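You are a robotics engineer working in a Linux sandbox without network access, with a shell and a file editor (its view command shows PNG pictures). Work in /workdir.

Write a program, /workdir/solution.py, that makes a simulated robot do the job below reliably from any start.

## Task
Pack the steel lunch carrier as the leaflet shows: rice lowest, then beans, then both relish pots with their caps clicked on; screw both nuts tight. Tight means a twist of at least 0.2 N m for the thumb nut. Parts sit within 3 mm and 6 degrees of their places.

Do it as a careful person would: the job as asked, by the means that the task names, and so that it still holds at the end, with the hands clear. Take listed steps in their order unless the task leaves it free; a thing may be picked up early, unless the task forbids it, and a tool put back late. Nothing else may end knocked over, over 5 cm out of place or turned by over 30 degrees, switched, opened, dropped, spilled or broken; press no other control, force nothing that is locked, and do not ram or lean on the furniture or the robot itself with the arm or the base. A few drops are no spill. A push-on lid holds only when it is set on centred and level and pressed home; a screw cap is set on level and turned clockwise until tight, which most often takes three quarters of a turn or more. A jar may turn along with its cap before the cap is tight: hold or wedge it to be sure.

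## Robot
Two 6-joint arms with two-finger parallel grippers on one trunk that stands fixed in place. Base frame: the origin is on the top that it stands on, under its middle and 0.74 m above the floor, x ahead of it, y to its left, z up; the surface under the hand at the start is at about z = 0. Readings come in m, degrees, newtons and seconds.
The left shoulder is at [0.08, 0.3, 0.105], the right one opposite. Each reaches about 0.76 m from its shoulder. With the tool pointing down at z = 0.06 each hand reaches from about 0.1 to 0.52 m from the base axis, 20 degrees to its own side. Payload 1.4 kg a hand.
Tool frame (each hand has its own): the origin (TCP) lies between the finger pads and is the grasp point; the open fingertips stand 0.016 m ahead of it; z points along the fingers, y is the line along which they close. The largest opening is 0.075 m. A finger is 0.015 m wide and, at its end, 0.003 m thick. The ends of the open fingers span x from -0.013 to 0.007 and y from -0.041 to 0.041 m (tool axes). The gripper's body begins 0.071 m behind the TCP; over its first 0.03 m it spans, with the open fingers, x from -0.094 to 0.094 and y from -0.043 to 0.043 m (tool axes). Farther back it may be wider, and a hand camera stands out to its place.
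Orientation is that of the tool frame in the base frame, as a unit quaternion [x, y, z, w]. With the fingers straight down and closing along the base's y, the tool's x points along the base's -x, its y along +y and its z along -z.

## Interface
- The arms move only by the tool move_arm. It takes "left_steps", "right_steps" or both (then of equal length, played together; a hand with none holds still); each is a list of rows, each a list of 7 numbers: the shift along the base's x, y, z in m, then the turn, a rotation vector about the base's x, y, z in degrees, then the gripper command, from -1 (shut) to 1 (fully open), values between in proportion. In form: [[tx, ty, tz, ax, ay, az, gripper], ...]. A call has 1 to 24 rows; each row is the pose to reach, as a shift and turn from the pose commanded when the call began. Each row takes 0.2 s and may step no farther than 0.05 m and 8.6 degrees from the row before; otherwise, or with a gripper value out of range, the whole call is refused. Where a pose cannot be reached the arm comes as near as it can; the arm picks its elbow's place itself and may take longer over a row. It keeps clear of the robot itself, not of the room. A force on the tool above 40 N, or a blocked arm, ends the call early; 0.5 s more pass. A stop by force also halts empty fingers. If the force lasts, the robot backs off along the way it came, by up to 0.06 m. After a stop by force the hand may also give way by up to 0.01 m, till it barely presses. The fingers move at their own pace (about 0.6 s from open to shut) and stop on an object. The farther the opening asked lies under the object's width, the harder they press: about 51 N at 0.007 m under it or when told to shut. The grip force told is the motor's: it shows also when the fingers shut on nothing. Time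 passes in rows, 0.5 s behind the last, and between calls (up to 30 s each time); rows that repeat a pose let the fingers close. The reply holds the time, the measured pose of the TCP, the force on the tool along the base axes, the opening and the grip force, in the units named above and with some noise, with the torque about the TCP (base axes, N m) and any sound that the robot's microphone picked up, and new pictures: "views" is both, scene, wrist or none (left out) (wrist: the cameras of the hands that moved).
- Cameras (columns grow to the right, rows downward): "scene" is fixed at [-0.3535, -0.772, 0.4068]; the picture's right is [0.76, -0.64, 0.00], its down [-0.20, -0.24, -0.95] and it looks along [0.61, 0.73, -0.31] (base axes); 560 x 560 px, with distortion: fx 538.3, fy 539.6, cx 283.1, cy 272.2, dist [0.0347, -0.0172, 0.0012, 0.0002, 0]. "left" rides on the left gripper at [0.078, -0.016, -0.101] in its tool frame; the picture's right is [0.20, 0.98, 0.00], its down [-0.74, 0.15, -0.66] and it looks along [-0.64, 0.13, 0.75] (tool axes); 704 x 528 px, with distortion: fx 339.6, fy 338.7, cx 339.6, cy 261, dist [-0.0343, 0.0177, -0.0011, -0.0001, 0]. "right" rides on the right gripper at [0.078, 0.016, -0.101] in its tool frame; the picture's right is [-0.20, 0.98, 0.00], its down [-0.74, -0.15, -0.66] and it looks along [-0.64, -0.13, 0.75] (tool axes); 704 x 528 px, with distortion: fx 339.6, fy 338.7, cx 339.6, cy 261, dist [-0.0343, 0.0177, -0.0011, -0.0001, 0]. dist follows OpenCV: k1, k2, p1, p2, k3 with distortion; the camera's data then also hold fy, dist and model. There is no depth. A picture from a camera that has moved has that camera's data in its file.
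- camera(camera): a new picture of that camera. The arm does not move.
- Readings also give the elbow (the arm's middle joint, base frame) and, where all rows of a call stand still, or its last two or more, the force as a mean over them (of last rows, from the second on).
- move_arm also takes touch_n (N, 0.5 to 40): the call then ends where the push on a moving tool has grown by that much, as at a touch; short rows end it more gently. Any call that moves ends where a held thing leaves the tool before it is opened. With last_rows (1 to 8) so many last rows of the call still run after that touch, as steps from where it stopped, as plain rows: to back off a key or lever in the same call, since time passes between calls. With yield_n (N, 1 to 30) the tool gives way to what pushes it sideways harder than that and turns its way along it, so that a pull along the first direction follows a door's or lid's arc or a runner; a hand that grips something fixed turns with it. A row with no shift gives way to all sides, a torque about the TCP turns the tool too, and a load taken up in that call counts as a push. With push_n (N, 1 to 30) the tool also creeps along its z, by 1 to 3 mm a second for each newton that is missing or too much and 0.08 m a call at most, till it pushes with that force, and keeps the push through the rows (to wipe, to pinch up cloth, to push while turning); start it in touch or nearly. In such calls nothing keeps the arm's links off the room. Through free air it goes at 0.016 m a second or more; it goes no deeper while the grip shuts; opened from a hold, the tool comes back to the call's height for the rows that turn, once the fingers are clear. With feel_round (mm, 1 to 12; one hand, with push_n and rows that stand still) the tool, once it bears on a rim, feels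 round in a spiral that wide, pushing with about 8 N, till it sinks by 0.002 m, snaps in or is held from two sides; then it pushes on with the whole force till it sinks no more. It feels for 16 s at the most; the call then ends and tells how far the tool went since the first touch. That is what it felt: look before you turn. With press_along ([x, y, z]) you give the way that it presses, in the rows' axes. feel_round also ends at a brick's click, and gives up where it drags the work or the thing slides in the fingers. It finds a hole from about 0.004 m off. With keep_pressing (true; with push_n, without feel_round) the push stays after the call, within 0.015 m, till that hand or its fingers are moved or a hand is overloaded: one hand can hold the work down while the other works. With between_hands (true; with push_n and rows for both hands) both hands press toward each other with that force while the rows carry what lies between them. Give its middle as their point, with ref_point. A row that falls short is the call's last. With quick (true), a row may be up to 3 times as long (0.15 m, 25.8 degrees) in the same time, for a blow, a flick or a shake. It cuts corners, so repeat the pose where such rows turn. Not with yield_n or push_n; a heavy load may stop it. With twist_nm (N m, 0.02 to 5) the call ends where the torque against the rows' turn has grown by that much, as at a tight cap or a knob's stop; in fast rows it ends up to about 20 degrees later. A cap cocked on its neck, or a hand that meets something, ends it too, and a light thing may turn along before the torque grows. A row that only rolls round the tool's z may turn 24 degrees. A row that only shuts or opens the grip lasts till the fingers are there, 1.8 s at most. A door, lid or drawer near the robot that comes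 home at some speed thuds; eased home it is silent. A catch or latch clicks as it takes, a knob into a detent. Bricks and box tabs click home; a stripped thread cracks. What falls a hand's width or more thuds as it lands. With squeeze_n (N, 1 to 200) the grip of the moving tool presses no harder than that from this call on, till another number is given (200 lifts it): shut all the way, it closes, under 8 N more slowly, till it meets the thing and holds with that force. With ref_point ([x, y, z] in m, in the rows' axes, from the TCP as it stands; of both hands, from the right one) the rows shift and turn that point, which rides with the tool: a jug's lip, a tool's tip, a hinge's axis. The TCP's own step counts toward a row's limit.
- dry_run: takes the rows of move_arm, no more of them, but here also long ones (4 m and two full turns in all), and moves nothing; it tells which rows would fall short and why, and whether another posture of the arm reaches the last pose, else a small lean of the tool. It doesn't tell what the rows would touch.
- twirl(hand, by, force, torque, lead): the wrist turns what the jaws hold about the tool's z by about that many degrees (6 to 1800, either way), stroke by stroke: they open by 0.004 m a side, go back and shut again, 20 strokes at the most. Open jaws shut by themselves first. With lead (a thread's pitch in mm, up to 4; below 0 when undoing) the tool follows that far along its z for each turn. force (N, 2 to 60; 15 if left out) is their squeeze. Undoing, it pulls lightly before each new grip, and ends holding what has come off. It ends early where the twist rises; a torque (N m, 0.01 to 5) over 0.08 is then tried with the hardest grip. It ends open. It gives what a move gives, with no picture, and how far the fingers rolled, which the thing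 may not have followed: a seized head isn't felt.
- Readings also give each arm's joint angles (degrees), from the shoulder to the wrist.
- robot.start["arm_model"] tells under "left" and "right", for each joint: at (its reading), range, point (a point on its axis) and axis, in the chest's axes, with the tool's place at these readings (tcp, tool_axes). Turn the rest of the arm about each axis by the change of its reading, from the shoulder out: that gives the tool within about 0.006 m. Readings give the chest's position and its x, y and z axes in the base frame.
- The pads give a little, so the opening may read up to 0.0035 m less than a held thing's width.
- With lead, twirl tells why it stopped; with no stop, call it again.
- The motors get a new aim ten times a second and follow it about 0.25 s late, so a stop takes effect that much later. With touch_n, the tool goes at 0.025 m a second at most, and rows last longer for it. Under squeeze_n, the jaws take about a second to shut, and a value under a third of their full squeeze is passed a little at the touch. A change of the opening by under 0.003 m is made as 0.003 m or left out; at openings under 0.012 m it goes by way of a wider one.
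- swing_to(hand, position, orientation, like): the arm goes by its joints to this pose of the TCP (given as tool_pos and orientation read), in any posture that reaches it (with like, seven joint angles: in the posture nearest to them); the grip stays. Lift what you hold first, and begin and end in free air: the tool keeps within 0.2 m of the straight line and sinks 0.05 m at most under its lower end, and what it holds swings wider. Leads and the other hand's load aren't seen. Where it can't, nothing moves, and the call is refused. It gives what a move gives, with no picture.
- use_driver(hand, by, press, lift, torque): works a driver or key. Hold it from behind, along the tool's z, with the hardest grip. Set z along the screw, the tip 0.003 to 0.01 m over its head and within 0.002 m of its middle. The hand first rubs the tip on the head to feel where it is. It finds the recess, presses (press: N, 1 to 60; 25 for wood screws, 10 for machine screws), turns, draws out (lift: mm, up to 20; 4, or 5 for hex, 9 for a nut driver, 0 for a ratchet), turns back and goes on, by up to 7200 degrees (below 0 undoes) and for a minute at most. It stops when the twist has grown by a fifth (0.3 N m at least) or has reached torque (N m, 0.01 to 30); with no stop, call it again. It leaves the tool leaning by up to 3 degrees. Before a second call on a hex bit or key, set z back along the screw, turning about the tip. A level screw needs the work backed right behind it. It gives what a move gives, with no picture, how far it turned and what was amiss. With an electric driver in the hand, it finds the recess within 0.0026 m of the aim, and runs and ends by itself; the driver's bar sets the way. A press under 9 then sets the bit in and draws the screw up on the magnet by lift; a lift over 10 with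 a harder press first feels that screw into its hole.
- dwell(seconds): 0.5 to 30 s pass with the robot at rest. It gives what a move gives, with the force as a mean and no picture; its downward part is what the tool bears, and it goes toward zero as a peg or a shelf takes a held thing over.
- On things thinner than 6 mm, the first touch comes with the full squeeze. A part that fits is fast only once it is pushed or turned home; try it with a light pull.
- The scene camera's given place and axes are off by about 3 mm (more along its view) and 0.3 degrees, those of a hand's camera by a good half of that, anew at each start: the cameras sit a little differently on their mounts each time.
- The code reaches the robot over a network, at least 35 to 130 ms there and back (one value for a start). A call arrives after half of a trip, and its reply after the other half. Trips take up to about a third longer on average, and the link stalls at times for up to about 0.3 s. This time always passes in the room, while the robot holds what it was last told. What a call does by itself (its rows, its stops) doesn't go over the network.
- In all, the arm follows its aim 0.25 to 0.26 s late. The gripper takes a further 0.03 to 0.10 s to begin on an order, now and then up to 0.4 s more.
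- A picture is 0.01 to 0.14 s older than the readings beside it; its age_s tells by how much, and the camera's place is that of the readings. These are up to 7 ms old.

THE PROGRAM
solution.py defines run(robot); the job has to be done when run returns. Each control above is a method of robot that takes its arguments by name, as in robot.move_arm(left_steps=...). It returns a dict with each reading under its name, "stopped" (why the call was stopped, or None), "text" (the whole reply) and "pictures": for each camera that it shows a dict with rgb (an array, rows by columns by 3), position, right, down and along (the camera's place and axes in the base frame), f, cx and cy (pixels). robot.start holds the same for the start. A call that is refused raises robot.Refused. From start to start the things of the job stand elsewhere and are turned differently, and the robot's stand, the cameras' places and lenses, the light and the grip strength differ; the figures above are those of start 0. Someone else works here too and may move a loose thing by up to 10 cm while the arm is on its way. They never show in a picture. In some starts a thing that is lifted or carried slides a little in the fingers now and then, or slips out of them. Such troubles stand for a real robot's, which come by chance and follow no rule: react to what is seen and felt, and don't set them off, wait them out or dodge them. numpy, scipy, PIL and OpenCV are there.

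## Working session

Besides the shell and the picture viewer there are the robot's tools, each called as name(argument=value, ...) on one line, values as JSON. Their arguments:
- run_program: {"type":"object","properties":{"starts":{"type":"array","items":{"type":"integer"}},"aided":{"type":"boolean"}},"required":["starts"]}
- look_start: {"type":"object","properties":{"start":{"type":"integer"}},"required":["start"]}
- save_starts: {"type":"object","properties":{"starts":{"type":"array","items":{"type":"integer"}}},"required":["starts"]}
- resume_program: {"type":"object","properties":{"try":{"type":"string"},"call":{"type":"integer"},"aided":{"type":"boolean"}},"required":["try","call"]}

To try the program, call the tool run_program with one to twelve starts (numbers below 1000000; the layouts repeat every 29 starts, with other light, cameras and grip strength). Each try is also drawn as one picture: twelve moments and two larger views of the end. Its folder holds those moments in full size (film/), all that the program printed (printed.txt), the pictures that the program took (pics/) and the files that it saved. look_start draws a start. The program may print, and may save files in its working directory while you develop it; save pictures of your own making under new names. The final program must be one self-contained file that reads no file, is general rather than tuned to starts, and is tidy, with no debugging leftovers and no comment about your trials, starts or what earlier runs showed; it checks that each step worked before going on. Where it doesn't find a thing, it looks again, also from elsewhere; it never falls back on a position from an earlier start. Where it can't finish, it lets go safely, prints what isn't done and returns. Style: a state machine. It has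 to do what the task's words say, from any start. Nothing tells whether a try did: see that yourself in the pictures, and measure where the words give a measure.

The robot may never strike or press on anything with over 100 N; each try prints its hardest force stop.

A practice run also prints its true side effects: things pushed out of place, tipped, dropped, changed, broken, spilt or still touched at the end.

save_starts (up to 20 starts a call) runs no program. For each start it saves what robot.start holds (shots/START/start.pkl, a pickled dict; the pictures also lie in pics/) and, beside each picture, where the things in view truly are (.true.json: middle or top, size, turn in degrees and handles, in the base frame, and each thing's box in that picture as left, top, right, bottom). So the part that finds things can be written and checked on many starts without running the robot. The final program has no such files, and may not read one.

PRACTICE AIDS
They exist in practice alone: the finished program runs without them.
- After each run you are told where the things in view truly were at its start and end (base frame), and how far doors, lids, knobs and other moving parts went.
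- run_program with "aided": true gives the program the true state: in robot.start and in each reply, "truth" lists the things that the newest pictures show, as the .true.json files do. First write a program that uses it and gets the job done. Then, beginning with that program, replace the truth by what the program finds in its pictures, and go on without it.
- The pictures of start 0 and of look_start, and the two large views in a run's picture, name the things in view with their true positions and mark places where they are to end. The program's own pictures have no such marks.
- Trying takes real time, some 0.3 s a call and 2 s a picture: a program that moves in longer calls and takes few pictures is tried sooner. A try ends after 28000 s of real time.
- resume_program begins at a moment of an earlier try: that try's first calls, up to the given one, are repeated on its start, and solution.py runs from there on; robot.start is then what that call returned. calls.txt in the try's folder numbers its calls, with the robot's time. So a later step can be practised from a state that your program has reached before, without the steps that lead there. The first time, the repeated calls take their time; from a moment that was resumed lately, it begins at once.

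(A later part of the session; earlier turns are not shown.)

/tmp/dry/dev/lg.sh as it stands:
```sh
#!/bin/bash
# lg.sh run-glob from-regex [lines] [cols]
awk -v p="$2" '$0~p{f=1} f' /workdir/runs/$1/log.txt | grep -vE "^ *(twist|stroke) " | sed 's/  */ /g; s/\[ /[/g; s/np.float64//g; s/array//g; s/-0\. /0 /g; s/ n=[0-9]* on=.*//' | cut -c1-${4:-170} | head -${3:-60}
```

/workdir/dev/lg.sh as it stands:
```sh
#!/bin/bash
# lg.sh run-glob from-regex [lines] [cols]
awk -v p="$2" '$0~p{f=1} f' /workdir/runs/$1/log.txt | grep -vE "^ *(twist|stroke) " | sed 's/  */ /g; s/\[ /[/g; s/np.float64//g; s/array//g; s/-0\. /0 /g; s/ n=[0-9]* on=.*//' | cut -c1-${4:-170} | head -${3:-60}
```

run_program(starts=[114,115,116,117,118,119,120,121,122,123,124,125], aided=true)

```text
start 114: the program ran to its end; ended at 251 s after 147 calls; force stops 0; side effects: none; picture: runs/049_start114/film.png
truly, at the start (base frame, m): lunch carrier frame middle [0.244, -0.073, 0.084], turned -90.0 degrees; rice tin middle [0.205, 0.314, 0.031], turned 0.0 degrees; dished tin lid middle [0.363, 0.444, 0.015], turned 180.0 degrees; bean tin middle [0.205, 0.184, 0.031], turned 0.0 degrees; dished tin lid middle [0.363, 0.314, 0.015], turned 180.0 degrees; relish tin middle [0.205, 0.444, 0.031], turned 0.0 degrees; dished tin lid middle [0.363, 0.184, 0.015], turned 180.0 degrees; relish pot middle [0.161, -0.246, 0.02], turned -175.0 degrees; relish pot middle [0.167, -0.313, 0.02], turned -175.0 degrees; carrying bar middle [0.295, -0.278, 0.032], turned -85.0 degrees; red lunch spoon middle [0.333, -0.365, 0.078], turned -85.0 degrees; blue lunch fork middle [0.337, -0.415, 0.077], turned -85.0 degrees; relish pot cap middle [0.229, -0.239, 0.013], turned -175.0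 degrees; thumb nut middle [0.177, -0.42, 0.016], turned -175.0 degrees; relish pot cap middle [0.235, -0.307, 0.013], turned -175.0 degrees; thumb nut middle [0.245, -0.414, 0.016], turned -175.0 degrees
truly, at the end (base frame, m): lunch carrier frame middle [0.244, -0.073, 0.084], turned -90.0 degrees; rice tin middle [0.23, -0.072, 0.029], turned -90.0 degrees; dished tin lid middle [0.403, 0.377, 0.023], turned -179.0 degrees; bean tin middle [0.205, 0.184, 0.031], turned 0.0 degrees; dished tin lid middle [0.363, 0.314, 0.015], turned 180.0 degrees; relish tin middle [0.205, 0.444, 0.031], turned 0.0 degrees; dished tin lid middle [0.363, 0.184, 0.015], turned 180.0 degrees; relish pot middle [0.161, -0.246, 0.02], turned -175.0 degrees; relish pot middle [0.167, -0.313, 0.02], turned -175.0 degrees; carrying bar middle [0.295, -0.278, 0.032], turned -85.0 degrees; red lunch spoon middle [0.333, -0.365, 0.078], turned -85.0 degrees; blue lunch fork middle [0.337, -0.415, 0.077], turned -85.0 degrees; relish pot cap middle [0.229, -0.239, 0.013], turned -175.0 degrees; thumb nut middle [0.177, -0.42, 0.016], turned -175.0 degrees; relish pot cap middle [0.235, -0.307, 0.013], turned -175.0 degrees; thumb nut middle [0.245, -0.414, 0.016], turned -175.0 degrees
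lid of the rice tin: the lid is not in the fingers
lid of the rice tin: the lid is not where it was
lid of the rice tin: the lid is not where it was
lid of the rice tin: the lid is not where it was
lid of the rice tin: the lid was not found
Not done: lid of the rice tin, bean tin, lid of the bean tin, relish tin, left relish pot, right relish pot, cap of the left relish pot, cap of the right relish pot, lid of the relish tin, carrying bar, left thumb nut, right thumb nut, tightening of the right thumb nut, tightening of the left thumb nut, second tightening of the right thumb nut, second tightening of the left thumb nut, spoon, fork

start 115: the program ran to its end; ended at 1990 s after 1082 calls; force stops 0; side effects: none; picture: runs/049_start115/film.png
truly, at the start (base frame, m): lunch carrier frame middle [0.214, -0.084, 0.084], turned -89.0 degrees; rice tin middle [0.205, 0.314, 0.031], turned 0.0 degrees; dished tin lid middle [0.363, 0.444, 0.015], turned 180.0 degrees; bean tin middle [0.205, 0.184, 0.031], turned 0.0 degrees; dished tin lid middle [0.363, 0.314, 0.015], turned 180.0 degrees; relish tin middle [0.205, 0.444, 0.031], turned 0.0 degrees; dished tin lid middle [0.363, 0.184, 0.015], turned 180.0 degrees; relish pot middle [0.172, -0.24, 0.02], turned 177.0 degrees; relish pot middle [0.168, -0.308, 0.02], turned 177.0 degrees; carrying bar middle [0.299, -0.293, 0.032], turned -93.0 degrees; red lunch spoon middle [0.324, -0.385, 0.078], turned -93.0 degrees; blue lunch fork middle [0.321, -0.435, 0.077], turned -93.0 degrees; relish pot cap middle [0.24, -0.244, 0.013], turned 177.0 degrees; thumb nut middle [0.161, -0.415, 0.016], turned 177.0 degrees; relish pot cap middle [0.236, -0.312, 0.013], turned 177.0 degrees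; thumb nut middle [0.229, -0.419, 0.016], turned 177.0 degrees
truly, at the end (base frame, m): lunch carrier frame middle [0.214, -0.083, 0.084], turned -90.0 degrees; rice tin middle [0.199, -0.084, 0.029], turned -90.0 degrees; dished tin lid middle [0.2, -0.083, 0.047], turned 140.0 degrees; bean tin middle [0.199, -0.083, 0.077], turned -90.0 degrees; dished tin lid middle [0.201, -0.082, 0.143], turned 107.0 degrees; relish tin middle [0.2, -0.083, 0.124], turned -90.0 degrees; dished tin lid middle [0.199, -0.084, 0.095], turned 162.0 degrees; carrying bar middle [0.199, -0.083, 0.173], turned -90.0 degrees; red lunch spoon middle [0.271, -0.053, 0.076], turned 91.0 degrees; blue lunch fork middle [0.271, -0.113, 0.075], turned 90.0 degrees; thumb nut middle [0.199, -0.147, 0.163], turned -178.0 degrees; thumb nut middle [0.199, -0.019, 0.164], turned -63.0 degrees; large green board middle [0.275, 0.314, 0.004], turned -90.0 degrees; small green board middle [0.251, -0.335, 0.019], turned -93.0 degrees; green checked napkin middle [0.552, 0.398, 0.02], its own corners [[0.562, 0.414, 0.001], [0.458, 0.465, 0.001], [0.479, 0.312, 0.001], [0.632, 0.33, 0.011]], 27% lying open; lunch carrier leaflet middle [0.543, -0.086, 0.133], turned -90.0 degrees
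left relish pot: the relish pot is not where it was
left thumb nut: the left thumb nut does not go home
left thumb nut: the left thumb nut does not go home
left thumb nut: the left thumb nut does not go home
left thumb nut: the left thumb nut does not go home
left thumb nut: the left thumb nut does not go home
left thumb nut: the left thumb nut does not go home
left thumb nut: the left thumb nut does not go home
left thumb nut: the left thumb nut does not go home
The lunch carrier is packed.

start 116: the program ran to its end; ended at 1941 s after 1093 calls; force stops 0; side effects: none; picture: runs/049_start116/film.png
truly, at the start (base frame, m): lunch carrier frame middle [0.213, -0.079, 0.084], turned -82.0 degrees; rice tin middle [0.205, 0.314, 0.031], turned 0.0 degrees; dished tin lid middle [0.363, 0.444, 0.015], turned 180.0 degrees; bean tin middle [0.205, 0.184, 0.031], turned 0.0 degrees; dished tin lid middle [0.363, 0.314, 0.015], turned 180.0 degrees; relish tin middle [0.205, 0.444, 0.031], turned 0.0 degrees; dished tin lid middle [0.363, 0.184, 0.015], turned 180.0 degrees; relish pot middle [0.154, -0.249, 0.02], turned -178.0 degrees; relish pot middle [0.156, -0.317, 0.02], turned -178.0 degrees; carrying bar middle [0.286, -0.29, 0.032], turned -88.0 degrees; red lunch spoon middle [0.318, -0.379, 0.078], turned -88.0 degrees; blue lunch fork middle [0.32, -0.429, 0.077], turned -88.0 degrees; relish pot cap middle [0.222, -0.247, 0.013], turned -178.0 degrees; thumb nut middle [0.16, -0.424, 0.016], turned -178.0 degrees; relish pot cap middle [0.224, -0.315, 0.013], turned -178.0 degrees; thumb nut middle [0.228, -0.422, 0.016], turned -178.0 degrees
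truly, at the end (base frame, m): lunch carrier frame middle [0.213, -0.079, 0.084], turned -82.0 degrees; rice tin middle [0.198, -0.08, 0.029], turned -82.0 degrees; dished tin lid middle [0.198, -0.081, 0.095], turned 130.0 degrees; bean tin middle [0.198, -0.081, 0.077], turned -82.0 degrees; dished tin lid middle [0.199, -0.08, 0.047], turned 160.0 degrees; relish tin middle [0.199, -0.08, 0.124], turned -82.0 degrees; dished tin lid middle [0.199, -0.079, 0.143], turned 121.0 degrees; carrying bar middle [0.2, -0.08, 0.173], turned 98.0 degrees; red lunch spoon middle [0.266, -0.041, 0.076], turned 98.0 degrees; blue lunch fork middle [0.274, -0.101, 0.075], turned 97.0 degrees; thumb nut middle [0.207, -0.144, 0.163], turned 127.0 degrees; thumb nut middle [0.19, -0.017, 0.164], turned -16.0 degrees; large green board middle [0.275, 0.314, 0.004], turned -90.0 degrees; small green board middle [0.242, -0.337, 0.019], turned -88.0 degrees; green checked napkin middle [0.552, 0.398, 0.02], its own corners [[0.562, 0.414, 0.001], [0.458, 0.465, 0.001], [0.479, 0.312, 0.001], [0.632, 0.33, 0.011]], 27% lying open; lunch carrier leaflet middle [0.535, -0.076, 0.133], turned -90.0 degrees
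left relish pot: the relish pot has slid in the fingers
left relish pot: the relish pot does not sit in its place
left relish pot: the relish pot does not sit in its place
left relish pot: the relish pot does not sit in its place
left relish pot: the relish pot does not sit in its place
carrying bar: the carrying bar does not go in
The lunch carrier is packed.

start 117: the program ran to its end; ended at 1798 s after 974 calls; force stops 0; side effects: none; picture: runs/049_start117/film.png
truly, at the start (base frame, m): lunch carrier frame middle [0.233, -0.073, 0.084], turned -89.0 degrees; rice tin middle [0.205, 0.314, 0.031], turned 0.0 degrees; dished tin lid middle [0.363, 0.444, 0.015], turned 180.0 degrees; bean tin middle [0.205, 0.184, 0.031], turned 0.0 degrees; dished tin lid middle [0.363, 0.314, 0.015], turned 180.0 degrees; dished tin lid middle [0.363, 0.184, 0.015], turned 180.0 degrees; relish pot middle [0.16, -0.289, 0.02], turned 180.0 degrees; carrying bar middle [0.29, -0.266, 0.032], turned -90.0 degrees; red lunch spoon middle [0.32, -0.356, 0.078], turned -90.0 degrees; blue lunch fork middle [0.32, -0.406, 0.077], turned -90.0 degrees; thumb nut middle [0.16, -0.396, 0.016], turned 180.0 degrees; relish pot cap middle [0.228, -0.289, 0.013], turned 180.0 degrees; thumb nut middle [0.228, -0.396, 0.016], turned 180.0 degrees; large green board middle [0.275, 0.314, 0.004], turned -90.0 degrees; small green board middle [0.245, -0.311, 0.019], turned -90.0 degrees; green checked napkin middle [0.552, 0.398, 0.02], its own corners [[0.562, 0.414, 0.001], [0.458, 0.465, 0.001], [0.479, 0.312, 0.001], [0.632, 0.33, 0.011]], 27% lying open
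truly, at the end (base frame, m): lunch carrier frame middle [0.232, -0.073, 0.084], turned -89.0 degrees; rice tin middle [0.218, -0.073, 0.029], turned -89.0 degrees; dished tin lid middle [0.218, -0.074, 0.095], turned 123.0 degrees; bean tin middle [0.218, -0.073, 0.077], turned -89.0 degrees; dished tin lid middle [0.219, -0.073, 0.047], turned 163.0 degrees; relish tin middle [0.218, -0.073, 0.124], turned -89.0 degrees; dished tin lid middle [0.218, -0.074, 0.143], turned 139.0 degrees; carrying bar middle [0.219, -0.073, 0.173], turned -89.0 degrees; thumb nut middle [0.216, -0.009, 0.164], turned -102.0 degrees; thumb nut middle [0.22, -0.137, 0.163], turned 109.0 degrees; large green board middle [0.275, 0.314, 0.004], turned -90.0 degrees; small green board middle [0.245, -0.311, 0.019], turned -90.0 degrees; green checked napkin middle [0.552, 0.398, 0.02], its own corners [[0.562, 0.414, 0.001], [0.458, 0.465, 0.001], [0.479, 0.312, 0.001], [0.632, 0.33, 0.011]], 27% lying open; lunch carrier leaflet middle [0.51, -0.113, 0.133], turned -92.0 degrees
cap of the left relish pot: the cap of the left relish pot does not go home
cap of the left relish pot: the cap has slid in the fingers
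cap of the left relish pot: the cap of the left relish pot does not go home
cap of the left relish pot: the cap has slid in the fingers
The lunch carrier is packed.

start 118: the program ran to its end; ended at 1717 s after 927 calls; force stops 0; side effects: none; picture: runs/049_start118/film.png
truly, at the start (base frame, m): lunch carrier frame middle [0.215, -0.077, 0.084], turned -98.0 degrees; rice tin middle [0.205, 0.314, 0.031], turned 0.0 degrees; dished tin lid middle [0.363, 0.444, 0.015], turned 180.0 degrees; bean tin middle [0.205, 0.184, 0.031], turned 0.0 degrees; dished tin lid middle [0.363, 0.314, 0.015], turned 180.0 degrees; relish tin middle [0.205, 0.444, 0.031], turned 0.0 degrees; dished tin lid middle [0.363, 0.184, 0.015], turned 180.0 degrees; relish pot middle [0.16, -0.221, 0.02], turned 180.0 degrees; relish pot middle [0.16, -0.289, 0.02], turned 180.0 degrees; carrying bar middle [0.29, -0.266, 0.032], turned -90.0 degrees; red lunch spoon middle [0.32, -0.356, 0.078], turned -90.0 degrees; blue lunch fork middle [0.32, -0.406, 0.077], turned -90.0 degrees; relish pot cap middle [0.228, -0.221, 0.013], turned 180.0 degrees; thumb nut middle [0.16, -0.396, 0.016], turned 180.0 degrees; relish pot cap middle [0.228, -0.289, 0.013], turned 180.0 degrees; thumb nut middle [0.228, -0.396, 0.016], turned 180.0 degrees
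truly, at the end (base frame, m): lunch carrier frame middle [0.215, -0.077, 0.084], turned -99.0 degrees; rice tin middle [0.201, -0.074, 0.029], turned -99.0 degrees; dished tin lid middle [0.202, -0.075, 0.095], turned 114.0 degrees; bean tin middle [0.201, -0.075, 0.077], turned -99.0 degrees; dished tin lid middle [0.201, -0.073, 0.047], turned 154.0 degrees; relish tin middle [0.201, -0.076, 0.124], turned -99.0 degrees; dished tin lid middle [0.201, -0.076, 0.143], turned 129.0 degrees; carrying bar middle [0.202, -0.074, 0.173], turned -99.0 degrees; red lunch spoon middle [0.276, -0.056, 0.076], turned 82.0 degrees; blue lunch fork middle [0.267, -0.115, 0.075], turned 81.0 degrees; thumb nut middle [0.191, -0.138, 0.163], turned -166.0 degrees; thumb nut middle [0.21, -0.012, 0.164], turned -16.0 degrees; large green board middle [0.275, 0.314, 0.004], turned -90.0 degrees; small green board middle [0.245, -0.311, 0.019], turned -90.0 degrees; green checked napkin middle [0.552, 0.398, 0.02], its own corners [[0.562, 0.414, 0.001], [0.458, 0.465, 0.001], [0.479, 0.312, 0.001], [0.632, 0.33, 0.011]], 27% lying open; lunch carrier leaflet middle [0.535, -0.076, 0.133], turned -90.0 degrees
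carrying bar: the carrying bar does not go home
The lunch carrier is packed.

start 119: the program ran to its end; ended at 1708 s after 901 calls; force stops 0; side effects: none; picture: runs/049_start119/film.png
truly, at the start (base frame, m): lunch carrier frame middle [0.196, -0.071, 0.084], turned -105.0 degrees; rice tin middle [0.205, 0.314, 0.031], turned 0.0 degrees; dished tin lid middle [0.363, 0.444, 0.015], turned 180.0 degrees; bean tin middle [0.205, 0.184, 0.031], turned 0.0 degrees; dished tin lid middle [0.363, 0.314, 0.015], turned 180.0 degrees; relish tin middle [0.205, 0.444, 0.031], turned 0.0 degrees; dished tin lid middle [0.363, 0.184, 0.015], turned 180.0 degrees; relish pot middle [0.163, -0.226, 0.02], turned 179.0 degrees; relish pot middle [0.162, -0.294, 0.02], turned 179.0 degrees; carrying bar middle [0.292, -0.273, 0.032], turned -91.0 degrees; red lunch spoon middle [0.321, -0.363, 0.078], turned -91.0 degrees; blue lunch fork middle [0.321, -0.413, 0.077], turned -91.0 degrees; relish pot cap middle [0.231, -0.227, 0.013], turned 179.0 degrees; thumb nut middle [0.161, -0.401, 0.016], turned 179.0 degrees; relish pot cap middle [0.23, -0.295, 0.013], turned 179.0 degrees; thumb nut middle [0.229, -0.402, 0.016], turned 179.0 degrees
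truly, at the end (base frame, m): lunch carrier frame middle [0.196, -0.071, 0.084], turned -105.0 degrees; rice tin middle [0.182, -0.068, 0.029], turned -104.0 degrees; dished tin lid middle [0.183, -0.068, 0.047], turned 124.0 degrees; bean tin middle [0.182, -0.068, 0.077], turned -105.0 degrees; dished tin lid middle [0.181, -0.067, 0.095], turned 131.0 degrees; relish tin middle [0.183, -0.067, 0.124], turned -105.0 degrees; dished tin lid middle [0.183, -0.067, 0.143], turned 130.0 degrees; carrying bar middle [0.183, -0.068, 0.173], turned -105.0 degrees; red lunch spoon middle [0.259, -0.056, 0.076], turned 76.0 degrees; blue lunch fork middle [0.243, -0.114, 0.075], turned 75.0 degrees; thumb nut middle [0.165, -0.129, 0.163], turned -157.0 degrees; thumb nut middle [0.198, -0.005, 0.164], turned -4.0 degrees; large green board middle [0.275, 0.314, 0.004], turned -90.0 degrees; small green board middle [0.247, -0.317, 0.019], turned -91.0 degrees; green checked napkin middle [0.552, 0.398, 0.02], its own corners [[0.562, 0.414, 0.001], [0.458, 0.465, 0.001], [0.479, 0.312, 0.001], [0.632, 0.33, 0.011]], 27% lying open; lunch carrier leaflet middle [0.514, -0.105, 0.133], turned -88.0 degrees
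right thumb nut: the thumb nut has slid in the fingers
The lunch carrier is packed.

start 120: the program ran to its end; ended at 1669 s after 914 calls; force stops 0; side effects: none; picture: runs/049_start120/film.png
truly, at the start (base frame, m): lunch carrier frame middle [0.197, -0.078, 0.084], turned -88.0 degrees; rice tin middle [0.205, 0.314, 0.031], turned 0.0 degrees; dished tin lid middle [0.363, 0.444, 0.015], turned 180.0 degrees; bean tin middle [0.205, 0.184, 0.031], turned 0.0 degrees; dished tin lid middle [0.363, 0.314, 0.015], turned 180.0 degrees; relish tin middle [0.205, 0.444, 0.031], turned 0.0 degrees; dished tin lid middle [0.363, 0.184, 0.015], turned 180.0 degrees; relish pot middle [0.16, -0.289, 0.02], turned 180.0 degrees; carrying bar middle [0.29, -0.266, 0.032], turned -90.0 degrees; red lunch spoon middle [0.32, -0.356, 0.078], turned -90.0 degrees; blue lunch fork middle [0.32, -0.406, 0.077], turned -90.0 degrees; relish pot cap middle [0.228, -0.221, 0.013], turned 180.0 degrees; thumb nut middle [0.16, -0.396, 0.016], turned 180.0 degrees; relish pot cap middle [0.228, -0.289, 0.013], turned 180.0 degrees; thumb nut middle [0.228, -0.396, 0.016], turned 180.0 degrees; large green board middle [0.275, 0.314, 0.004], turned -90.0 degrees
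truly, at the end (base frame, m): lunch carrier frame middle [0.197, -0.078, 0.084], turned -89.0 degrees; rice tin middle [0.182, -0.079, 0.029], turned -88.0 degrees; dished tin lid middle [0.183, -0.077, 0.143], turned 119.0 degrees; bean tin middle [0.182, -0.078, 0.077], turned -88.0 degrees; dished tin lid middle [0.183, -0.079, 0.095], turned 139.0 degrees; relish tin middle [0.182, -0.078, 0.125], turned -89.0 degrees; dished tin lid middle [0.183, -0.078, 0.047], turned 180.0 degrees; carrying bar middle [0.183, -0.078, 0.173], turned -89.0 degrees; red lunch spoon middle [0.253, -0.046, 0.076], turned 92.0 degrees; blue lunch fork middle [0.255, -0.107, 0.075], turned 91.0 degrees; thumb nut middle [0.184, -0.142, 0.164], turned -35.0 degrees; thumb nut middle [0.18, -0.014, 0.164], turned 6.0 degrees; large green board middle [0.275, 0.314, 0.004], turned -90.0 degrees; small green board middle [0.245, -0.311, 0.019], turned -90.0 degrees; green checked napkin middle [0.552, 0.398, 0.02], its own corners [[0.562, 0.414, 0.001], [0.458, 0.465, 0.001], [0.479, 0.312, 0.001], [0.632, 0.33, 0.011]], 27% lying open; lunch carrier leaflet middle [0.512, -0.105, 0.133], turned -91.0 degrees
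lid of the relish tin: the lid is not in the fingers
carrying bar: the carrying bar is not in the fingers
left thumb nut: the left thumb nut does not go home
left thumb nut: the left thumb nut does not go home
left thumb nut: the left thumb nut does not go home
left thumb nut: the left thumb nut does not go home
left thumb nut: the left thumb nut does not go home
left thumb nut: the left thumb nut does not go home
The lunch carrier is packed.

start 121: the program ran to its end; ended at 736 s after 438 calls; force stops 0; side effects: none; picture: runs/049_start121/film.png
truly, at the start (base frame, m): lunch carrier frame middle [0.252, -0.082, 0.084], turned -94.0 degrees; rice tin middle [0.205, 0.314, 0.031], turned 0.0 degrees; dished tin lid middle [0.363, 0.444, 0.015], turned 180.0 degrees; bean tin middle [0.205, 0.184, 0.031], turned 0.0 degrees; dished tin lid middle [0.363, 0.314, 0.015], turned 180.0 degrees; relish tin middle [0.205, 0.444, 0.031], turned 0.0 degrees; dished tin lid middle [0.363, 0.184, 0.015], turned 180.0 degrees; relish pot middle [0.16, -0.221, 0.02], turned 180.0 degrees; relish pot middle [0.16, -0.289, 0.02], turned 180.0 degrees; carrying bar middle [0.29, -0.266, 0.032], turned -90.0 degrees; red lunch spoon middle [0.32, -0.356, 0.078], turned -90.0 degrees; blue lunch fork middle [0.32, -0.406, 0.077], turned -90.0 degrees; relish pot cap middle [0.228, -0.221, 0.013], turned 180.0 degrees; thumb nut middle [0.16, -0.396, 0.016], turned 180.0 degrees; relish pot cap middle [0.228, -0.289, 0.013], turned 180.0 degrees; thumb nut middle [0.228, -0.396, 0.016], turned 180.0 degrees
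truly, at the end (base frame, m): lunch carrier frame middle [0.252, -0.082, 0.084], turned -94.0 degrees; rice tin middle [0.237, -0.08, 0.029], turned -94.0 degrees; dished tin lid middle [0.237, -0.079, 0.048], turned 140.0 degrees; bean tin middle [0.237, -0.081, 0.077], turned -94.0 degrees; dished tin lid middle [0.237, -0.08, 0.096], turned 143.0 degrees; relish tin middle [0.238, -0.08, 0.125], turned -94.0 degrees; dished tin lid middle [0.237, -0.079, 0.144], turned 134.0 degrees; carrying bar middle [0.237, -0.08, 0.174], turned -94.0 degrees; red lunch spoon middle [0.32, -0.356, 0.078], turned -90.0 degrees; blue lunch fork middle [0.32, -0.406, 0.077], turned -90.0 degrees; thumb nut middle [0.16, -0.396, 0.016], turned -180.0 degrees; thumb nut middle [0.308, -0.031, 0.014], turned 142.0 degrees; large green board middle [0.275, 0.314, 0.004], turned -90.0 degrees; small green board middle [0.245, -0.311, 0.019], turned -90.0 degrees; green checked napkin middle [0.552, 0.398, 0.02], its own corners [[0.562, 0.414, 0.001], [0.458, 0.465, 0.001], [0.479, 0.312, 0.001], [0.632, 0.33, 0.011]], 27% lying open; lunch carrier leaflet middle [0.525, -0.11, 0.133], turned -92.0 degrees
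left thumb nut: the thumb nut has slid in the fingers
left thumb nut: the thumb nut is not in the fingers
left thumb nut: the right arm cannot reach there
left thumb nut: the left thumb nut cannot be gripped
left thumb nut: the left thumb nut cannot be gripped
left thumb nut: the left thumb nut cannot be gripped
left thumb nut: the left thumb nut cannot be gripped
left thumb nut: the left thumb nut cannot be gripped
left thumb nut: the left thumb nut cannot be gripped
left thumb nut: the left thumb nut cannot be gripped
left thumb nut: the left thumb nut cannot be gripped
left thumb nut: the left thumb nut cannot be gripped
left thumb nut: the left thumb nut cannot be gripped
left thumb nut: the left thumb nut cannot be gripped
left thumb nut: the left thumb nut cannot be gripped
left thumb nut: the left thumb nut cannot be gripped
left thumb nut: the left thumb nut cannot be gripped
left thumb nut: the left thumb nut cannot be gripped
left thumb nut: the left thumb nut cannot be gripped
left thumb nut: the left thumb nut cannot be gripped
left thumb nut: the left thumb nut cannot be gripped
Not done: left thumb nut, right thumb nut, tightening of the right thumb nut, tightening of the left thumb nut, second tightening of the right thumb nut, second tightening of the left thumb nut, spoon, fork

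start 122: the program ran to its end; ended at 223 s after 117 calls; force stops 0; side effects: none; picture: runs/049_start122/film.png
truly, at the start (base frame, m): lunch carrier frame middle [0.211, -0.082, 0.084], turned -88.0 degrees; rice tin middle [0.205, 0.314, 0.031], turned 0.0 degrees; dished tin lid middle [0.363, 0.444, 0.015], turned 180.0 degrees; bean tin middle [0.205, 0.184, 0.031], turned 0.0 degrees; dished tin lid middle [0.363, 0.314, 0.015], turned 180.0 degrees; relish tin middle [0.205, 0.444, 0.031], turned 0.0 degrees; dished tin lid middle [0.363, 0.184, 0.015], turned 180.0 degrees; relish pot middle [0.163, -0.311, 0.02], turned 177.0 degrees; carrying bar middle [0.294, -0.294, 0.032], turned -93.0 degrees; red lunch spoon middle [0.32, -0.386, 0.078], turned -93.0 degrees; blue lunch fork middle [0.317, -0.436, 0.077], turned -93.0 degrees; relish pot cap middle [0.235, -0.246, 0.013], turned 177.0 degrees; thumb nut middle [0.158, -0.418, 0.016], turned 177.0 degrees; relish pot cap middle [0.231, -0.314, 0.013], turned 177.0 degrees; thumb nut middle [0.226, -0.421, 0.016], turned 177.0 degrees; large green board middle [0.275, 0.314, 0.004], turned -90.0 degrees
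truly, at the end (base frame, m): lunch carrier frame middle [0.211, -0.082, 0.084], turned -88.0 degrees; rice tin middle [0.196, -0.082, 0.029], turned -88.0 degrees; dished tin lid middle [0.434, 0.333, 0.021], turned 170.0 degrees; bean tin middle [0.205, 0.184, 0.031], turned 0.0 degrees; dished tin lid middle [0.363, 0.314, 0.015], turned -180.0 degrees; relish tin middle [0.205, 0.444, 0.031], turned 0.0 degrees; dished tin lid middle [0.363, 0.184, 0.015], turned 180.0 degrees; relish pot middle [0.163, -0.311, 0.02], turned 177.0 degrees; carrying bar middle [0.294, -0.294, 0.032], turned -93.0 degrees; red lunch spoon middle [0.32, -0.386, 0.078], turned -93.0 degrees; blue lunch fork middle [0.317, -0.436, 0.077], turned -93.0 degrees; relish pot cap middle [0.235, -0.246, 0.013], turned 177.0 degrees; thumb nut middle [0.158, -0.418, 0.016], turned 177.0 degrees; relish pot cap middle [0.231, -0.314, 0.013], turned 177.0 degrees; thumb nut middle [0.226, -0.421, 0.016], turned 177.0 degrees; large green board middle [0.275, 0.314, 0.004], turned -90.0 degrees
lid of the rice tin: the lid is not in the fingers
lid of the rice tin: the lid was not found
Not done: lid of the rice tin, bean tin, lid of the bean tin, relish tin, left relish pot, right relish pot, cap of the left relish pot, cap of the right relish pot, lid of the relish tin, carrying bar, left thumb nut, right thumb nut, tightening of the right thumb nut, tightening of the left thumb nut, second tightening of the right thumb nut, second tightening of the left thumb nut, spoon, fork

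start 123: the program ran to its end; ended at 1648 s after 854 calls; force stops 0; side effects: none; picture: runs/049_start123/film.png
truly, at the start (base frame, m): lunch carrier frame middle [0.261, -0.083, 0.084], turned -95.0 degrees; rice tin middle [0.255, 0.314, 0.031], turned 0.0 degrees; dished tin lid middle [0.413, 0.444, 0.015], turned 180.0 degrees; bean tin middle [0.255, 0.184, 0.031], turned 0.0 degrees; dished tin lid middle [0.413, 0.314, 0.015], turned 180.0 degrees; relish tin middle [0.255, 0.444, 0.031], turned 0.0 degrees; dished tin lid middle [0.413, 0.184, 0.015], turned 180.0 degrees; relish pot middle [0.21, -0.221, 0.02], turned 180.0 degrees; relish pot middle [0.21, -0.289, 0.02], turned 180.0 degrees; carrying bar middle [0.34, -0.266, 0.032], turned -90.0 degrees; red lunch spoon middle [0.37, -0.356, 0.078], turned -90.0 degrees; blue lunch fork middle [0.37, -0.406, 0.077], turned -90.0 degrees; relish pot cap middle [0.278, -0.221, 0.013], turned 180.0 degrees; thumb nut middle [0.21, -0.396, 0.016], turned 180.0 degrees; relish pot cap middle [0.278, -0.289, 0.013], turned 180.0 degrees; thumb nut middle [0.278, -0.396, 0.016], turned 180.0 degrees
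truly, at the end (base frame, m): lunch carrier frame middle [0.26, -0.083, 0.084], turned -95.0 degrees; rice tin middle [0.246, -0.082, 0.029], turned -95.0 degrees; dished tin lid middle [0.247, -0.082, 0.143], turned 86.0 degrees; bean tin middle [0.247, -0.081, 0.077], turned -95.0 degrees; dished tin lid middle [0.247, -0.081, 0.095], turned 141.0 degrees; relish tin middle [0.247, -0.081, 0.125], turned -95.0 degrees; dished tin lid middle [0.248, -0.082, 0.047], turned 173.0 degrees; carrying bar middle [0.246, -0.082, 0.173], turned -94.0 degrees; red lunch spoon middle [0.32, -0.058, 0.076], turned 86.0 degrees; blue lunch fork middle [0.316, -0.117, 0.075], turned 85.0 degrees; thumb nut middle [0.241, -0.145, 0.164], turned -58.0 degrees; thumb nut middle [0.251, -0.018, 0.164], turned -11.0 degrees; large green board middle [0.325, 0.314, 0.004], turned -90.0 degrees; small green board middle [0.295, -0.311, 0.019], turned -90.0 degrees; green checked napkin middle [0.602, 0.398, 0.02], its own corners [[0.612, 0.414, 0.001], [0.508, 0.465, 0.001], [0.529, 0.312, 0.001], [0.682, 0.33, 0.011]], 27% lying open; lunch carrier leaflet middle [0.555, -0.106, 0.133], turned -89.0 degrees
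The lunch carrier is packed.

start 124: the program ran to its end; ended at 1795 s after 981 calls; force stops 0; side effects: none; picture: runs/049_start124/film.png
truly, at the start (base frame, m): lunch carrier frame middle [0.227, -0.079, 0.084], turned -91.0 degrees; rice tin middle [0.205, 0.314, 0.031], turned 0.0 degrees; dished tin lid middle [0.363, 0.444, 0.015], turned 180.0 degrees; bean tin middle [0.205, 0.184, 0.031], turned 0.0 degrees; dished tin lid middle [0.363, 0.314, 0.015], turned 180.0 degrees; relish tin middle [0.205, 0.444, 0.031], turned 0.0 degrees; dished tin lid middle [0.363, 0.184, 0.015], turned 180.0 degrees; relish pot middle [0.16, -0.221, 0.02], turned 180.0 degrees; relish pot middle [0.16, -0.289, 0.02], turned 180.0 degrees; carrying bar middle [0.29, -0.266, 0.032], turned -90.0 degrees; red lunch spoon middle [0.32, -0.356, 0.078], turned -90.0 degrees; blue lunch fork middle [0.32, -0.406, 0.077], turned -90.0 degrees; relish pot cap middle [0.228, -0.221, 0.013], turned 180.0 degrees; thumb nut middle [0.16, -0.396, 0.016], turned 180.0 degrees; relish pot cap middle [0.228, -0.289, 0.013], turned 180.0 degrees; thumb nut middle [0.228, -0.396, 0.016], turned 180.0 degrees
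truly, at the end (base frame, m): lunch carrier frame middle [0.226, -0.079, 0.084], turned -92.0 degrees; rice tin middle [0.212, -0.078, 0.029], turned -92.0 degrees; dished tin lid middle [0.212, -0.077, 0.047], turned 136.0 degrees; bean tin middle [0.211, -0.078, 0.077], turned -92.0 degrees; dished tin lid middle [0.212, -0.079, 0.095], turned 143.0 degrees; relish tin middle [0.212, -0.079, 0.124], turned -92.0 degrees; dished tin lid middle [0.213, -0.079, 0.143], turned 128.0 degrees; carrying bar middle [0.213, -0.078, 0.173], turned -92.0 degrees; red lunch spoon middle [0.284, -0.051, 0.076], turned 89.0 degrees; blue lunch fork middle [0.282, -0.111, 0.075], turned 88.0 degrees; thumb nut middle [0.209, -0.143, 0.163], turned -170.0 degrees; thumb nut middle [0.214, -0.015, 0.164], turned 1.0 degrees; large green board middle [0.275, 0.314, 0.004], turned -90.0 degrees; small green board middle [0.245, -0.311, 0.019], turned -90.0 degrees; green checked napkin middle [0.552, 0.398, 0.02], its own corners [[0.562, 0.414, 0.001], [0.458, 0.465, 0.001], [0.479, 0.312, 0.001], [0.632, 0.33, 0.011]], 27% lying open; lunch carrier leaflet middle [0.535, -0.076, 0.133], turned -90.0 degrees
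right relish pot: the relish pot has slid in the fingers
cap of the left relish pot: the cap has slid in the fingers
The lunch carrier is packed.

start 125: the program ran to its end; ended at 1629 s after 883 calls; force stops 0; side effects: none; picture: runs/049_start125/film.png
truly, at the start (base frame, m): lunch carrier frame middle [0.26, -0.083, 0.084], turned -91.0 degrees; rice tin middle [0.205, 0.314, 0.031], turned 0.0 degrees; dished tin lid middle [0.363, 0.444, 0.015], turned 180.0 degrees; bean tin middle [0.205, 0.184, 0.031], turned 0.0 degrees; dished tin lid middle [0.363, 0.314, 0.015], turned 180.0 degrees; relish tin middle [0.205, 0.444, 0.031], turned 0.0 degrees; dished tin lid middle [0.363, 0.184, 0.015], turned 180.0 degrees; relish pot middle [0.16, -0.221, 0.02], turned 180.0 degrees; relish pot middle [0.16, -0.289, 0.02], turned 180.0 degrees; carrying bar middle [0.29, -0.266, 0.032], turned -90.0 degrees; red lunch spoon middle [0.32, -0.356, 0.078], turned -90.0 degrees; blue lunch fork middle [0.32, -0.406, 0.077], turned -90.0 degrees; relish pot cap middle [0.228, -0.221, 0.013], turned 180.0 degrees; thumb nut middle [0.16, -0.396, 0.016], turned 180.0 degrees; relish pot cap middle [0.228, -0.289, 0.013], turned 180.0 degrees; thumb nut middle [0.228, -0.396, 0.016], turned 180.0 degrees
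truly, at the end (base frame, m): lunch carrier frame middle [0.259, -0.083, 0.084], turned -91.0 degrees; rice tin middle [0.245, -0.082, 0.029], turned -91.0 degrees; dished tin lid middle [0.245, -0.081, 0.047], turned 138.0 degrees; bean tin middle [0.245, -0.082, 0.077], turned -111.0 degrees; dished tin lid middle [0.245, -0.082, 0.095], turned 146.0 degrees; relish tin middle [0.245, -0.083, 0.124], turned -91.0 degrees; dished tin lid middle [0.246, -0.083, 0.143], turned 137.0 degrees; carrying bar middle [0.246, -0.083, 0.173], turned -91.0 degrees; red lunch spoon middle [0.317, -0.053, 0.076], turned 90.0 degrees; blue lunch fork middle [0.316, -0.113, 0.075], turned 89.0 degrees; thumb nut middle [0.244, -0.146, 0.163], turned 4.0 degrees; thumb nut middle [0.246, -0.018, 0.164], turned -18.0 degrees; large green board middle [0.275, 0.314, 0.004], turned -90.0 degrees; small green board middle [0.245, -0.311, 0.019], turned -90.0 degrees; green checked napkin middle [0.552, 0.398, 0.02], its own corners [[0.562, 0.414, 0.001], [0.458, 0.465, 0.001], [0.479, 0.312, 0.001], [0.632, 0.33, 0.011]], 27% lying open; lunch carrier leaflet middle [0.539, -0.092, 0.133], turned -91.0 degrees
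The lunch carrier is packed.
```

```bash
cd /workdir/dev; ./lg.sh 049_start125 '===== bean tin' 60 220; ls /workdir/runs/049_start125 | head -100 | tr '\n' ' '; cat rec.py
```

```text
===== bean tin
> start_over 90
> choose 90
 suited [(5.5, 28), (5.5, 28), (5.5, 28), (5.5, 34), (5.5, 34)]
 grasp bean tin 8.63 [206.77 186.56 7.95] pitch 28.0 yaw 33.25
> pick 90
 loose 0.62 [0.2 1.24 0. -0.01 0.01 -0.66] [-0.05 -0.31 -0.83 0.76 -0.56 0. ]
 ears [0.23, 0.14, 0.18, 0.2, 0.17, 0.05, 0.03, 0.03, 0.03]
 nb lid 0.74 0.64
 shut 1.8 57.1 [0.54 -0.17 -0.61 0.02 0.12 0.07]
 load [0.71, 0.64] 2 [0.95 -0.58 0.46 -0.27 -0.18 -0.33] 1.8
> carry 100
 carry 8.97
 load [0.71, 0.68] 2 [-0.15 0.07 0.22 -0.15 -0.03 0.27] 1.8
 carrier 0.6 214 [0.01 0.17 0 ] [-0.06 -0.8 -1.4 0.08 0.03 -0.05]
 carrier 0.48 213 [0.07 0.97 0.04] [-0.01 -0.14 -1.29 0.1 0.04 -0.01]
 base [-0.04 0.07 0 0. 0 0.02]
> line_up 104
 load [0.7, 0.64] 2 [-0.06 0.02 0.02 -0.01 0.03 -0.03] 1.8
 carrier 0.58 208 [-0.02 0.06 0.03] [0.08 -0.27 -0.85 0.01 0.19 -0.08]
 carrier 0.45 209 [0.02 0.44 0.13] [0 -0.06 -0.77 0.03 0.21 0 ]
 base [0.05 0.02 0. 0. 0 0.04]
 set [-0.39 -0.06 0.06 -0.11 -0.06 0.52]
> lower 114
 down 75.0 [-0.05 0.51 -1.41 -0.02 0.51 -2.23] [1.9 -2. -0.5]
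 down 59.0 [-0.4 0.34 -1.97 -0.41 0.34 -2.82] [-0.3 1.6 -3.2]
 down 43.0 [-0.54 0.99 -1.96 -0.62 1. -2.81] [0.5 -2.3 -2. ]
 down 27.0 [-0.52 0.09 -1.19 -0.49 0.09 -1.6 ] [0.8 -2.7 -2.4]
 down 11.0 [-1.07 0.64 -0.59 -1.04 0.64 -1. ] [2.6 -6.5 0.2]
 down 0 [-0.11 0.45 -0.49 0.27 0.45 -0.58] [-0.2 -0.6 -0.8]
> release 120
> inspect 123
 carrier 0.51 166 [-0.2 0.17 -0.02] [0.9 -0.78 1.52 0.14 0.48 0.06]
 carrier 0.4 167 [-1.17 0.86 -0.06] [0.16 -0.12 1.59 0.18 0.51 0.01]
 base [0.09 -0.11 0 0 0. -0.07]
 ears [0.29, 0.22, 0.12, 0.21, 0.11, 0.15, 0.13, 0.09, 0.12]
 PLACED bean tin [0.75, 0.63, 0.32] [-0.06 0.33 0.29 0.69 0.86 -0.01] ('TRUE', ([-0.7, -0.9, 54. ]), -20, 0)
> next_step 125
== state s3 at call 125
clock 350.23 cpu 54.35 sim None
===== lid of the bean tin
> start_over 125
> choose 125
 suited [(5.5, 12), (5.5, 20), (5.5, 28), (5.5, 35)]
 grasp lid 8.99 [364.07 317.38 7.93] pitch 12.0 yaw -0.4
> pick 125
 loose 0.89 [-0.67 0.57 0 0 0 -0.04] [0.17 -0.14 0.11 0.01 -0.01 -0.01]
 nb lid 0.51 0.93
 shut 16.4 56.7 [0.51 0.41 -0.01 0.04 0.18 -0.12]
 load [0.83, 0.77] 2 [0.39 -0.01 0.62 -0.27 -0.22 0.01] 16.4
> carry 135
 carry 8.87
 load [0.62, 0.53] 2 [-0.12 0.03 -0.21 -0.19 -0.74 0.38] 16.4
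 carrier 0.54 219 [0.3 -0.06 -0.01] [-1.37 0.26 1.04 0.04 0. -0.01]
 carrier 0.4 208 [2.73 -0.13 0.07] [-0.38 0.02 0.9 0.11 -0.31 -0.01]
 base [-0.35 0.21 -0.01 0 0 0.05]
> line_up 139
 load [0.71, 0.63] 2 [-0.01 0.01 0.02 -0.21 -0.35 -0.01] 16.4
 carrier 0.67 263 [-0.15 -0.18 0.03] [0.71 0.84 -0.25 0 0.08 0.01]
 carrier 0.54 274 [-0.79 -0.93 0.05] [0.11 0.13 -0.28 -0.02 0.09 0.01]
calls.txt film film.png log.txt p104.jpg p107.jpg p125.jpg p129.jpg p139.jpg p142.jpg p150.jpg p155.jpg p164.jpg p167.jpg p179.jpg p184.jpg p201.jpg p212.jpg p225.jpg p228.jpg p237.jpg p250.jpg p255.jpg p267.jpg p286.jpg p289.jpg p297.jpg p314.jpg p318.jpg p327.jpg p330.jpg p338.jpg p342.jpg p351.jpg p354.jpg p365.jpg p37.jpg p370.jpg p381.jpg p45.jpg p452.jpg p457.jpg p468.jpg p48.jpg p538.jpg p541.jpg p66.jpg p70.jpg p705.jpg p708.jpg p79.jpg p804.jpg p807.jpg p817.jpg p82.jpg p820.jpg p831.jpg p835.jpg p846.jpg p855.jpg p859.jpg p868.jpg p882.jpg p90.jpg p93.jpg pics printed.txt q125.jpg q150.jpg q179.jpg q225.jpg q250.jpg q286.jpg q314.jpg q338.jpg q365.jpg q452.jpg q538.jpg q66.jpg q705.jpg q804.jpg q817.jpg q831.jpg q855.jpg q882.jpg q90.jpg rec.pkl solution.py state_s0.pkl state_s1.pkl state_s10.pkl state_s11.pkl state_s12.pkl state_s13.pkl state_s14.pkl state_s15.pkl state_s16.pkl state_s17.pkl state_s18.pkl state_s19.pkl 

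# ---- dev recorder
import pickle, time, os, sys
np.set_printoptions(precision=2,suppress=True,linewidth=220)
D6=vec(1,1,1,1/DEG,1/DEG,1/DEG)
FH=open('log.txt','w')
def say(*a): print(*[round(float(x),2) if isinstance(x,(float,np.floating)) else x for x in a],file=FH,flush=True)
def strip(d):
    d=dict(d); d['pictures']={k:{a:b for a,b in p.items() if a!='rgb'} for k,p in d.get('pictures',{}).items()}; return d
class Rec:
    def __init__(s,robot):
        s.r=robot; s.start=robot.start; s.Refused=robot.Refused; s.n=0; s.f=open('rec.pkl','wb'); pickle.dump(('start',{},strip(robot.start)),s.f); s.t0=time.time(); s.truth={}; s.last=robot.start; s.note(robot.start)
    def note(s,d):
        if d.get('truth'): s.truth=d['truth']
    def __getattr__(s,name):
        if name.startswith('__'): raise AttributeError(name)
        def call(**kw):
            s.n+=1
            d=getattr(s.r,name)(**kw); pickle.dump((name,kw,strip(d)),s.f); s.f.flush(); s.note(d); s.last=d
            extra={k:v for k,v in d.items() if k not in ('text','pictures','truth','time_s','stopped','taken') and 'joints allow' not in k and not k.startswith(('left_','right_','chest'))}
            if extra or d.get('stopped'): say('  #',s.n,name,d.get('stopped') or extra)
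            return d
        return call
def cal(a): return a.side,a.chain.calibration[:6]/DEG,a.chain.calibration[6:9]
import copyreg, io
class _P(pickle.Pickler):
    def persistent_id(s,o):
        if isinstance(o,Rec): return 'robot'
        if isinstance(o,Part): return 'part:'+o.name
        if isinstance(o,np.ndarray) and o.ndim>=2 and o.shape[0]==528: return 'none'
        if isinstance(o,type) and o.__name__ in globals() and globals()[o.__name__] is o and o.__module__==Rec.__module__: return 'cls:'+o.__name__
def dump(obj,r,name):
    with open(f'state_{name}.pkl','wb') as f: _P(f).dump((obj,r.n))
    say('== state',name,'at call',r.n)
def load(r,run,name):
    import glob
    class U(pickle.Unpickler):
        def persistent_load(s,k):
            if k=='robot': return r
            if k=='none': return None
            if k.startswith('cls:'): return globals()[k[4:]]
            return next((p for p in globals().values() if isinstance(p,Part) and p.name==k[5:]),None)
    obj,r.n=U(open(glob.glob(f'/workdir/runs/{run}*/state_{name}.pkl')[0],'rb')).load(); return obj
def drawn(v,things,name,sc=1.5):
    im=cv2.resize((255*np.clip(v.image[:,:,::-1]*.8,0,1)**.75).astype(np.uint8),None,fx=sc,fy=sc,interpolation=cv2.INTER_CUBIC)
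    for t in things:
        P,off,n,w=v.measure(t.outline,t.pose,3)
        for u,o,ww in zip(v.project(P),off,w): cv2.circle(im,tuple(((u+.5)*sc*16-8).astype(int)),16,(0,255,0) if ww>.5 and abs(o)<.7 else (0,255,255) if ww>.3 and abs(o)<1.5 else (255,0,255),-1,cv2.LINE_AA,4)
    cv2.imwrite(name+'.jpg',im[::-1,::-1].copy(),[1,92])
def force(a): return vec(*a.reply[a.side+'_contact_force'])
def tru(r,name): return [(t['centre'],t['yaw'],t['tilt'],t['foot_top_z']) for t in r.truth if name in t['name']]
def checkpoint(W): dump(W,W.arm.robot,'s%d'%sum(s.done for s in W.steps)); say('clock',time.time()-W.robot.t0,'cpu',time.process_time(),'sim',W.robot.last.get('time_s'))
def chance(view,thing):
    def sup(T):
        _,o,_,w=view.measure(thing.outline,T,3); return (w*(abs(o)<1)).sum()/max(len(o),1),len(o)
    a,n=sup(thing.pose); return 'n=%d on=%.2f off=%.2f'%(n,a,np.mean([sup(shifted(thing.pose,d))[0] for d in ((6,0,0),(-6,0,0),(0,6,0),(0,-6,0))]))
KEYS={'lid':'lid','relish pot':'relish pot','cap':'cap','thumb nut':'nut','carrying bar':'bar','spoon':'spoon','fork':'fork'}
def truth(W,thing):
    tr=W.arm.robot.truth; fr=[t for t in tr if 'frame' in t['name']]
    if fr: W.__dict__['_fr']=upright(vec(*fr[0]['centre'][:2],0)*1000,fr[0]['yaw'])@pose((0,-14.1,0))
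    if '_fr' not in W.__dict__: return ''
    rel=place(inverse(W.frame.pose),thing.at); k=KEYS.get(thing.part.name,thing.part.name)
    c=[(place(inverse(W._fr),vec(*t['centre'][:2],t['foot_top_z'][0])*1000),t) for t in tr if t['name'].endswith(k) or k in t['name'] and k!='relish pot']
    if not c: return ''
    p,t=min(c,key=lambda x:norm(x[0]-rel)); return 'TRUE',p.round(1),round(wrap(t['yaw']-yaw_of(W._fr),thing.part.period or 360)),t['tilt']
def revive(r,run,name):
    W=load(r,run,name); W.robot=r; W.__dict__.setdefault('shift',np.zeros(3))
    for a in (W.left,W.right): a.__dict__.setdefault('heard',''); a.__dict__.setdefault('widths',(0,0))
    for t in W.things: t.outline=t.part.outline; t.__dict__.setdefault('pivot',np.eye(4))
    W.__dict__.setdefault('idle_twists',[]); W.__dict__.setdefault('strays',[]); W.__dict__.setdefault('regrips',0)
    F=W.frame.pose; G=tidy_pose(F[:3,3],F[:3,:3])
    for t in W.packed: T=G@np.linalg.inv(F)@t.pose; t.pose=tidy_pose(T[:3,3],T[:3,:3])
    new=leaflet(); old={b.name:b for b in W.steps}
    for a in new:
        if a.name in old: a.thing,a.done=old[a.name].thing,old[a.name].done
    W.steps=new; return W
```

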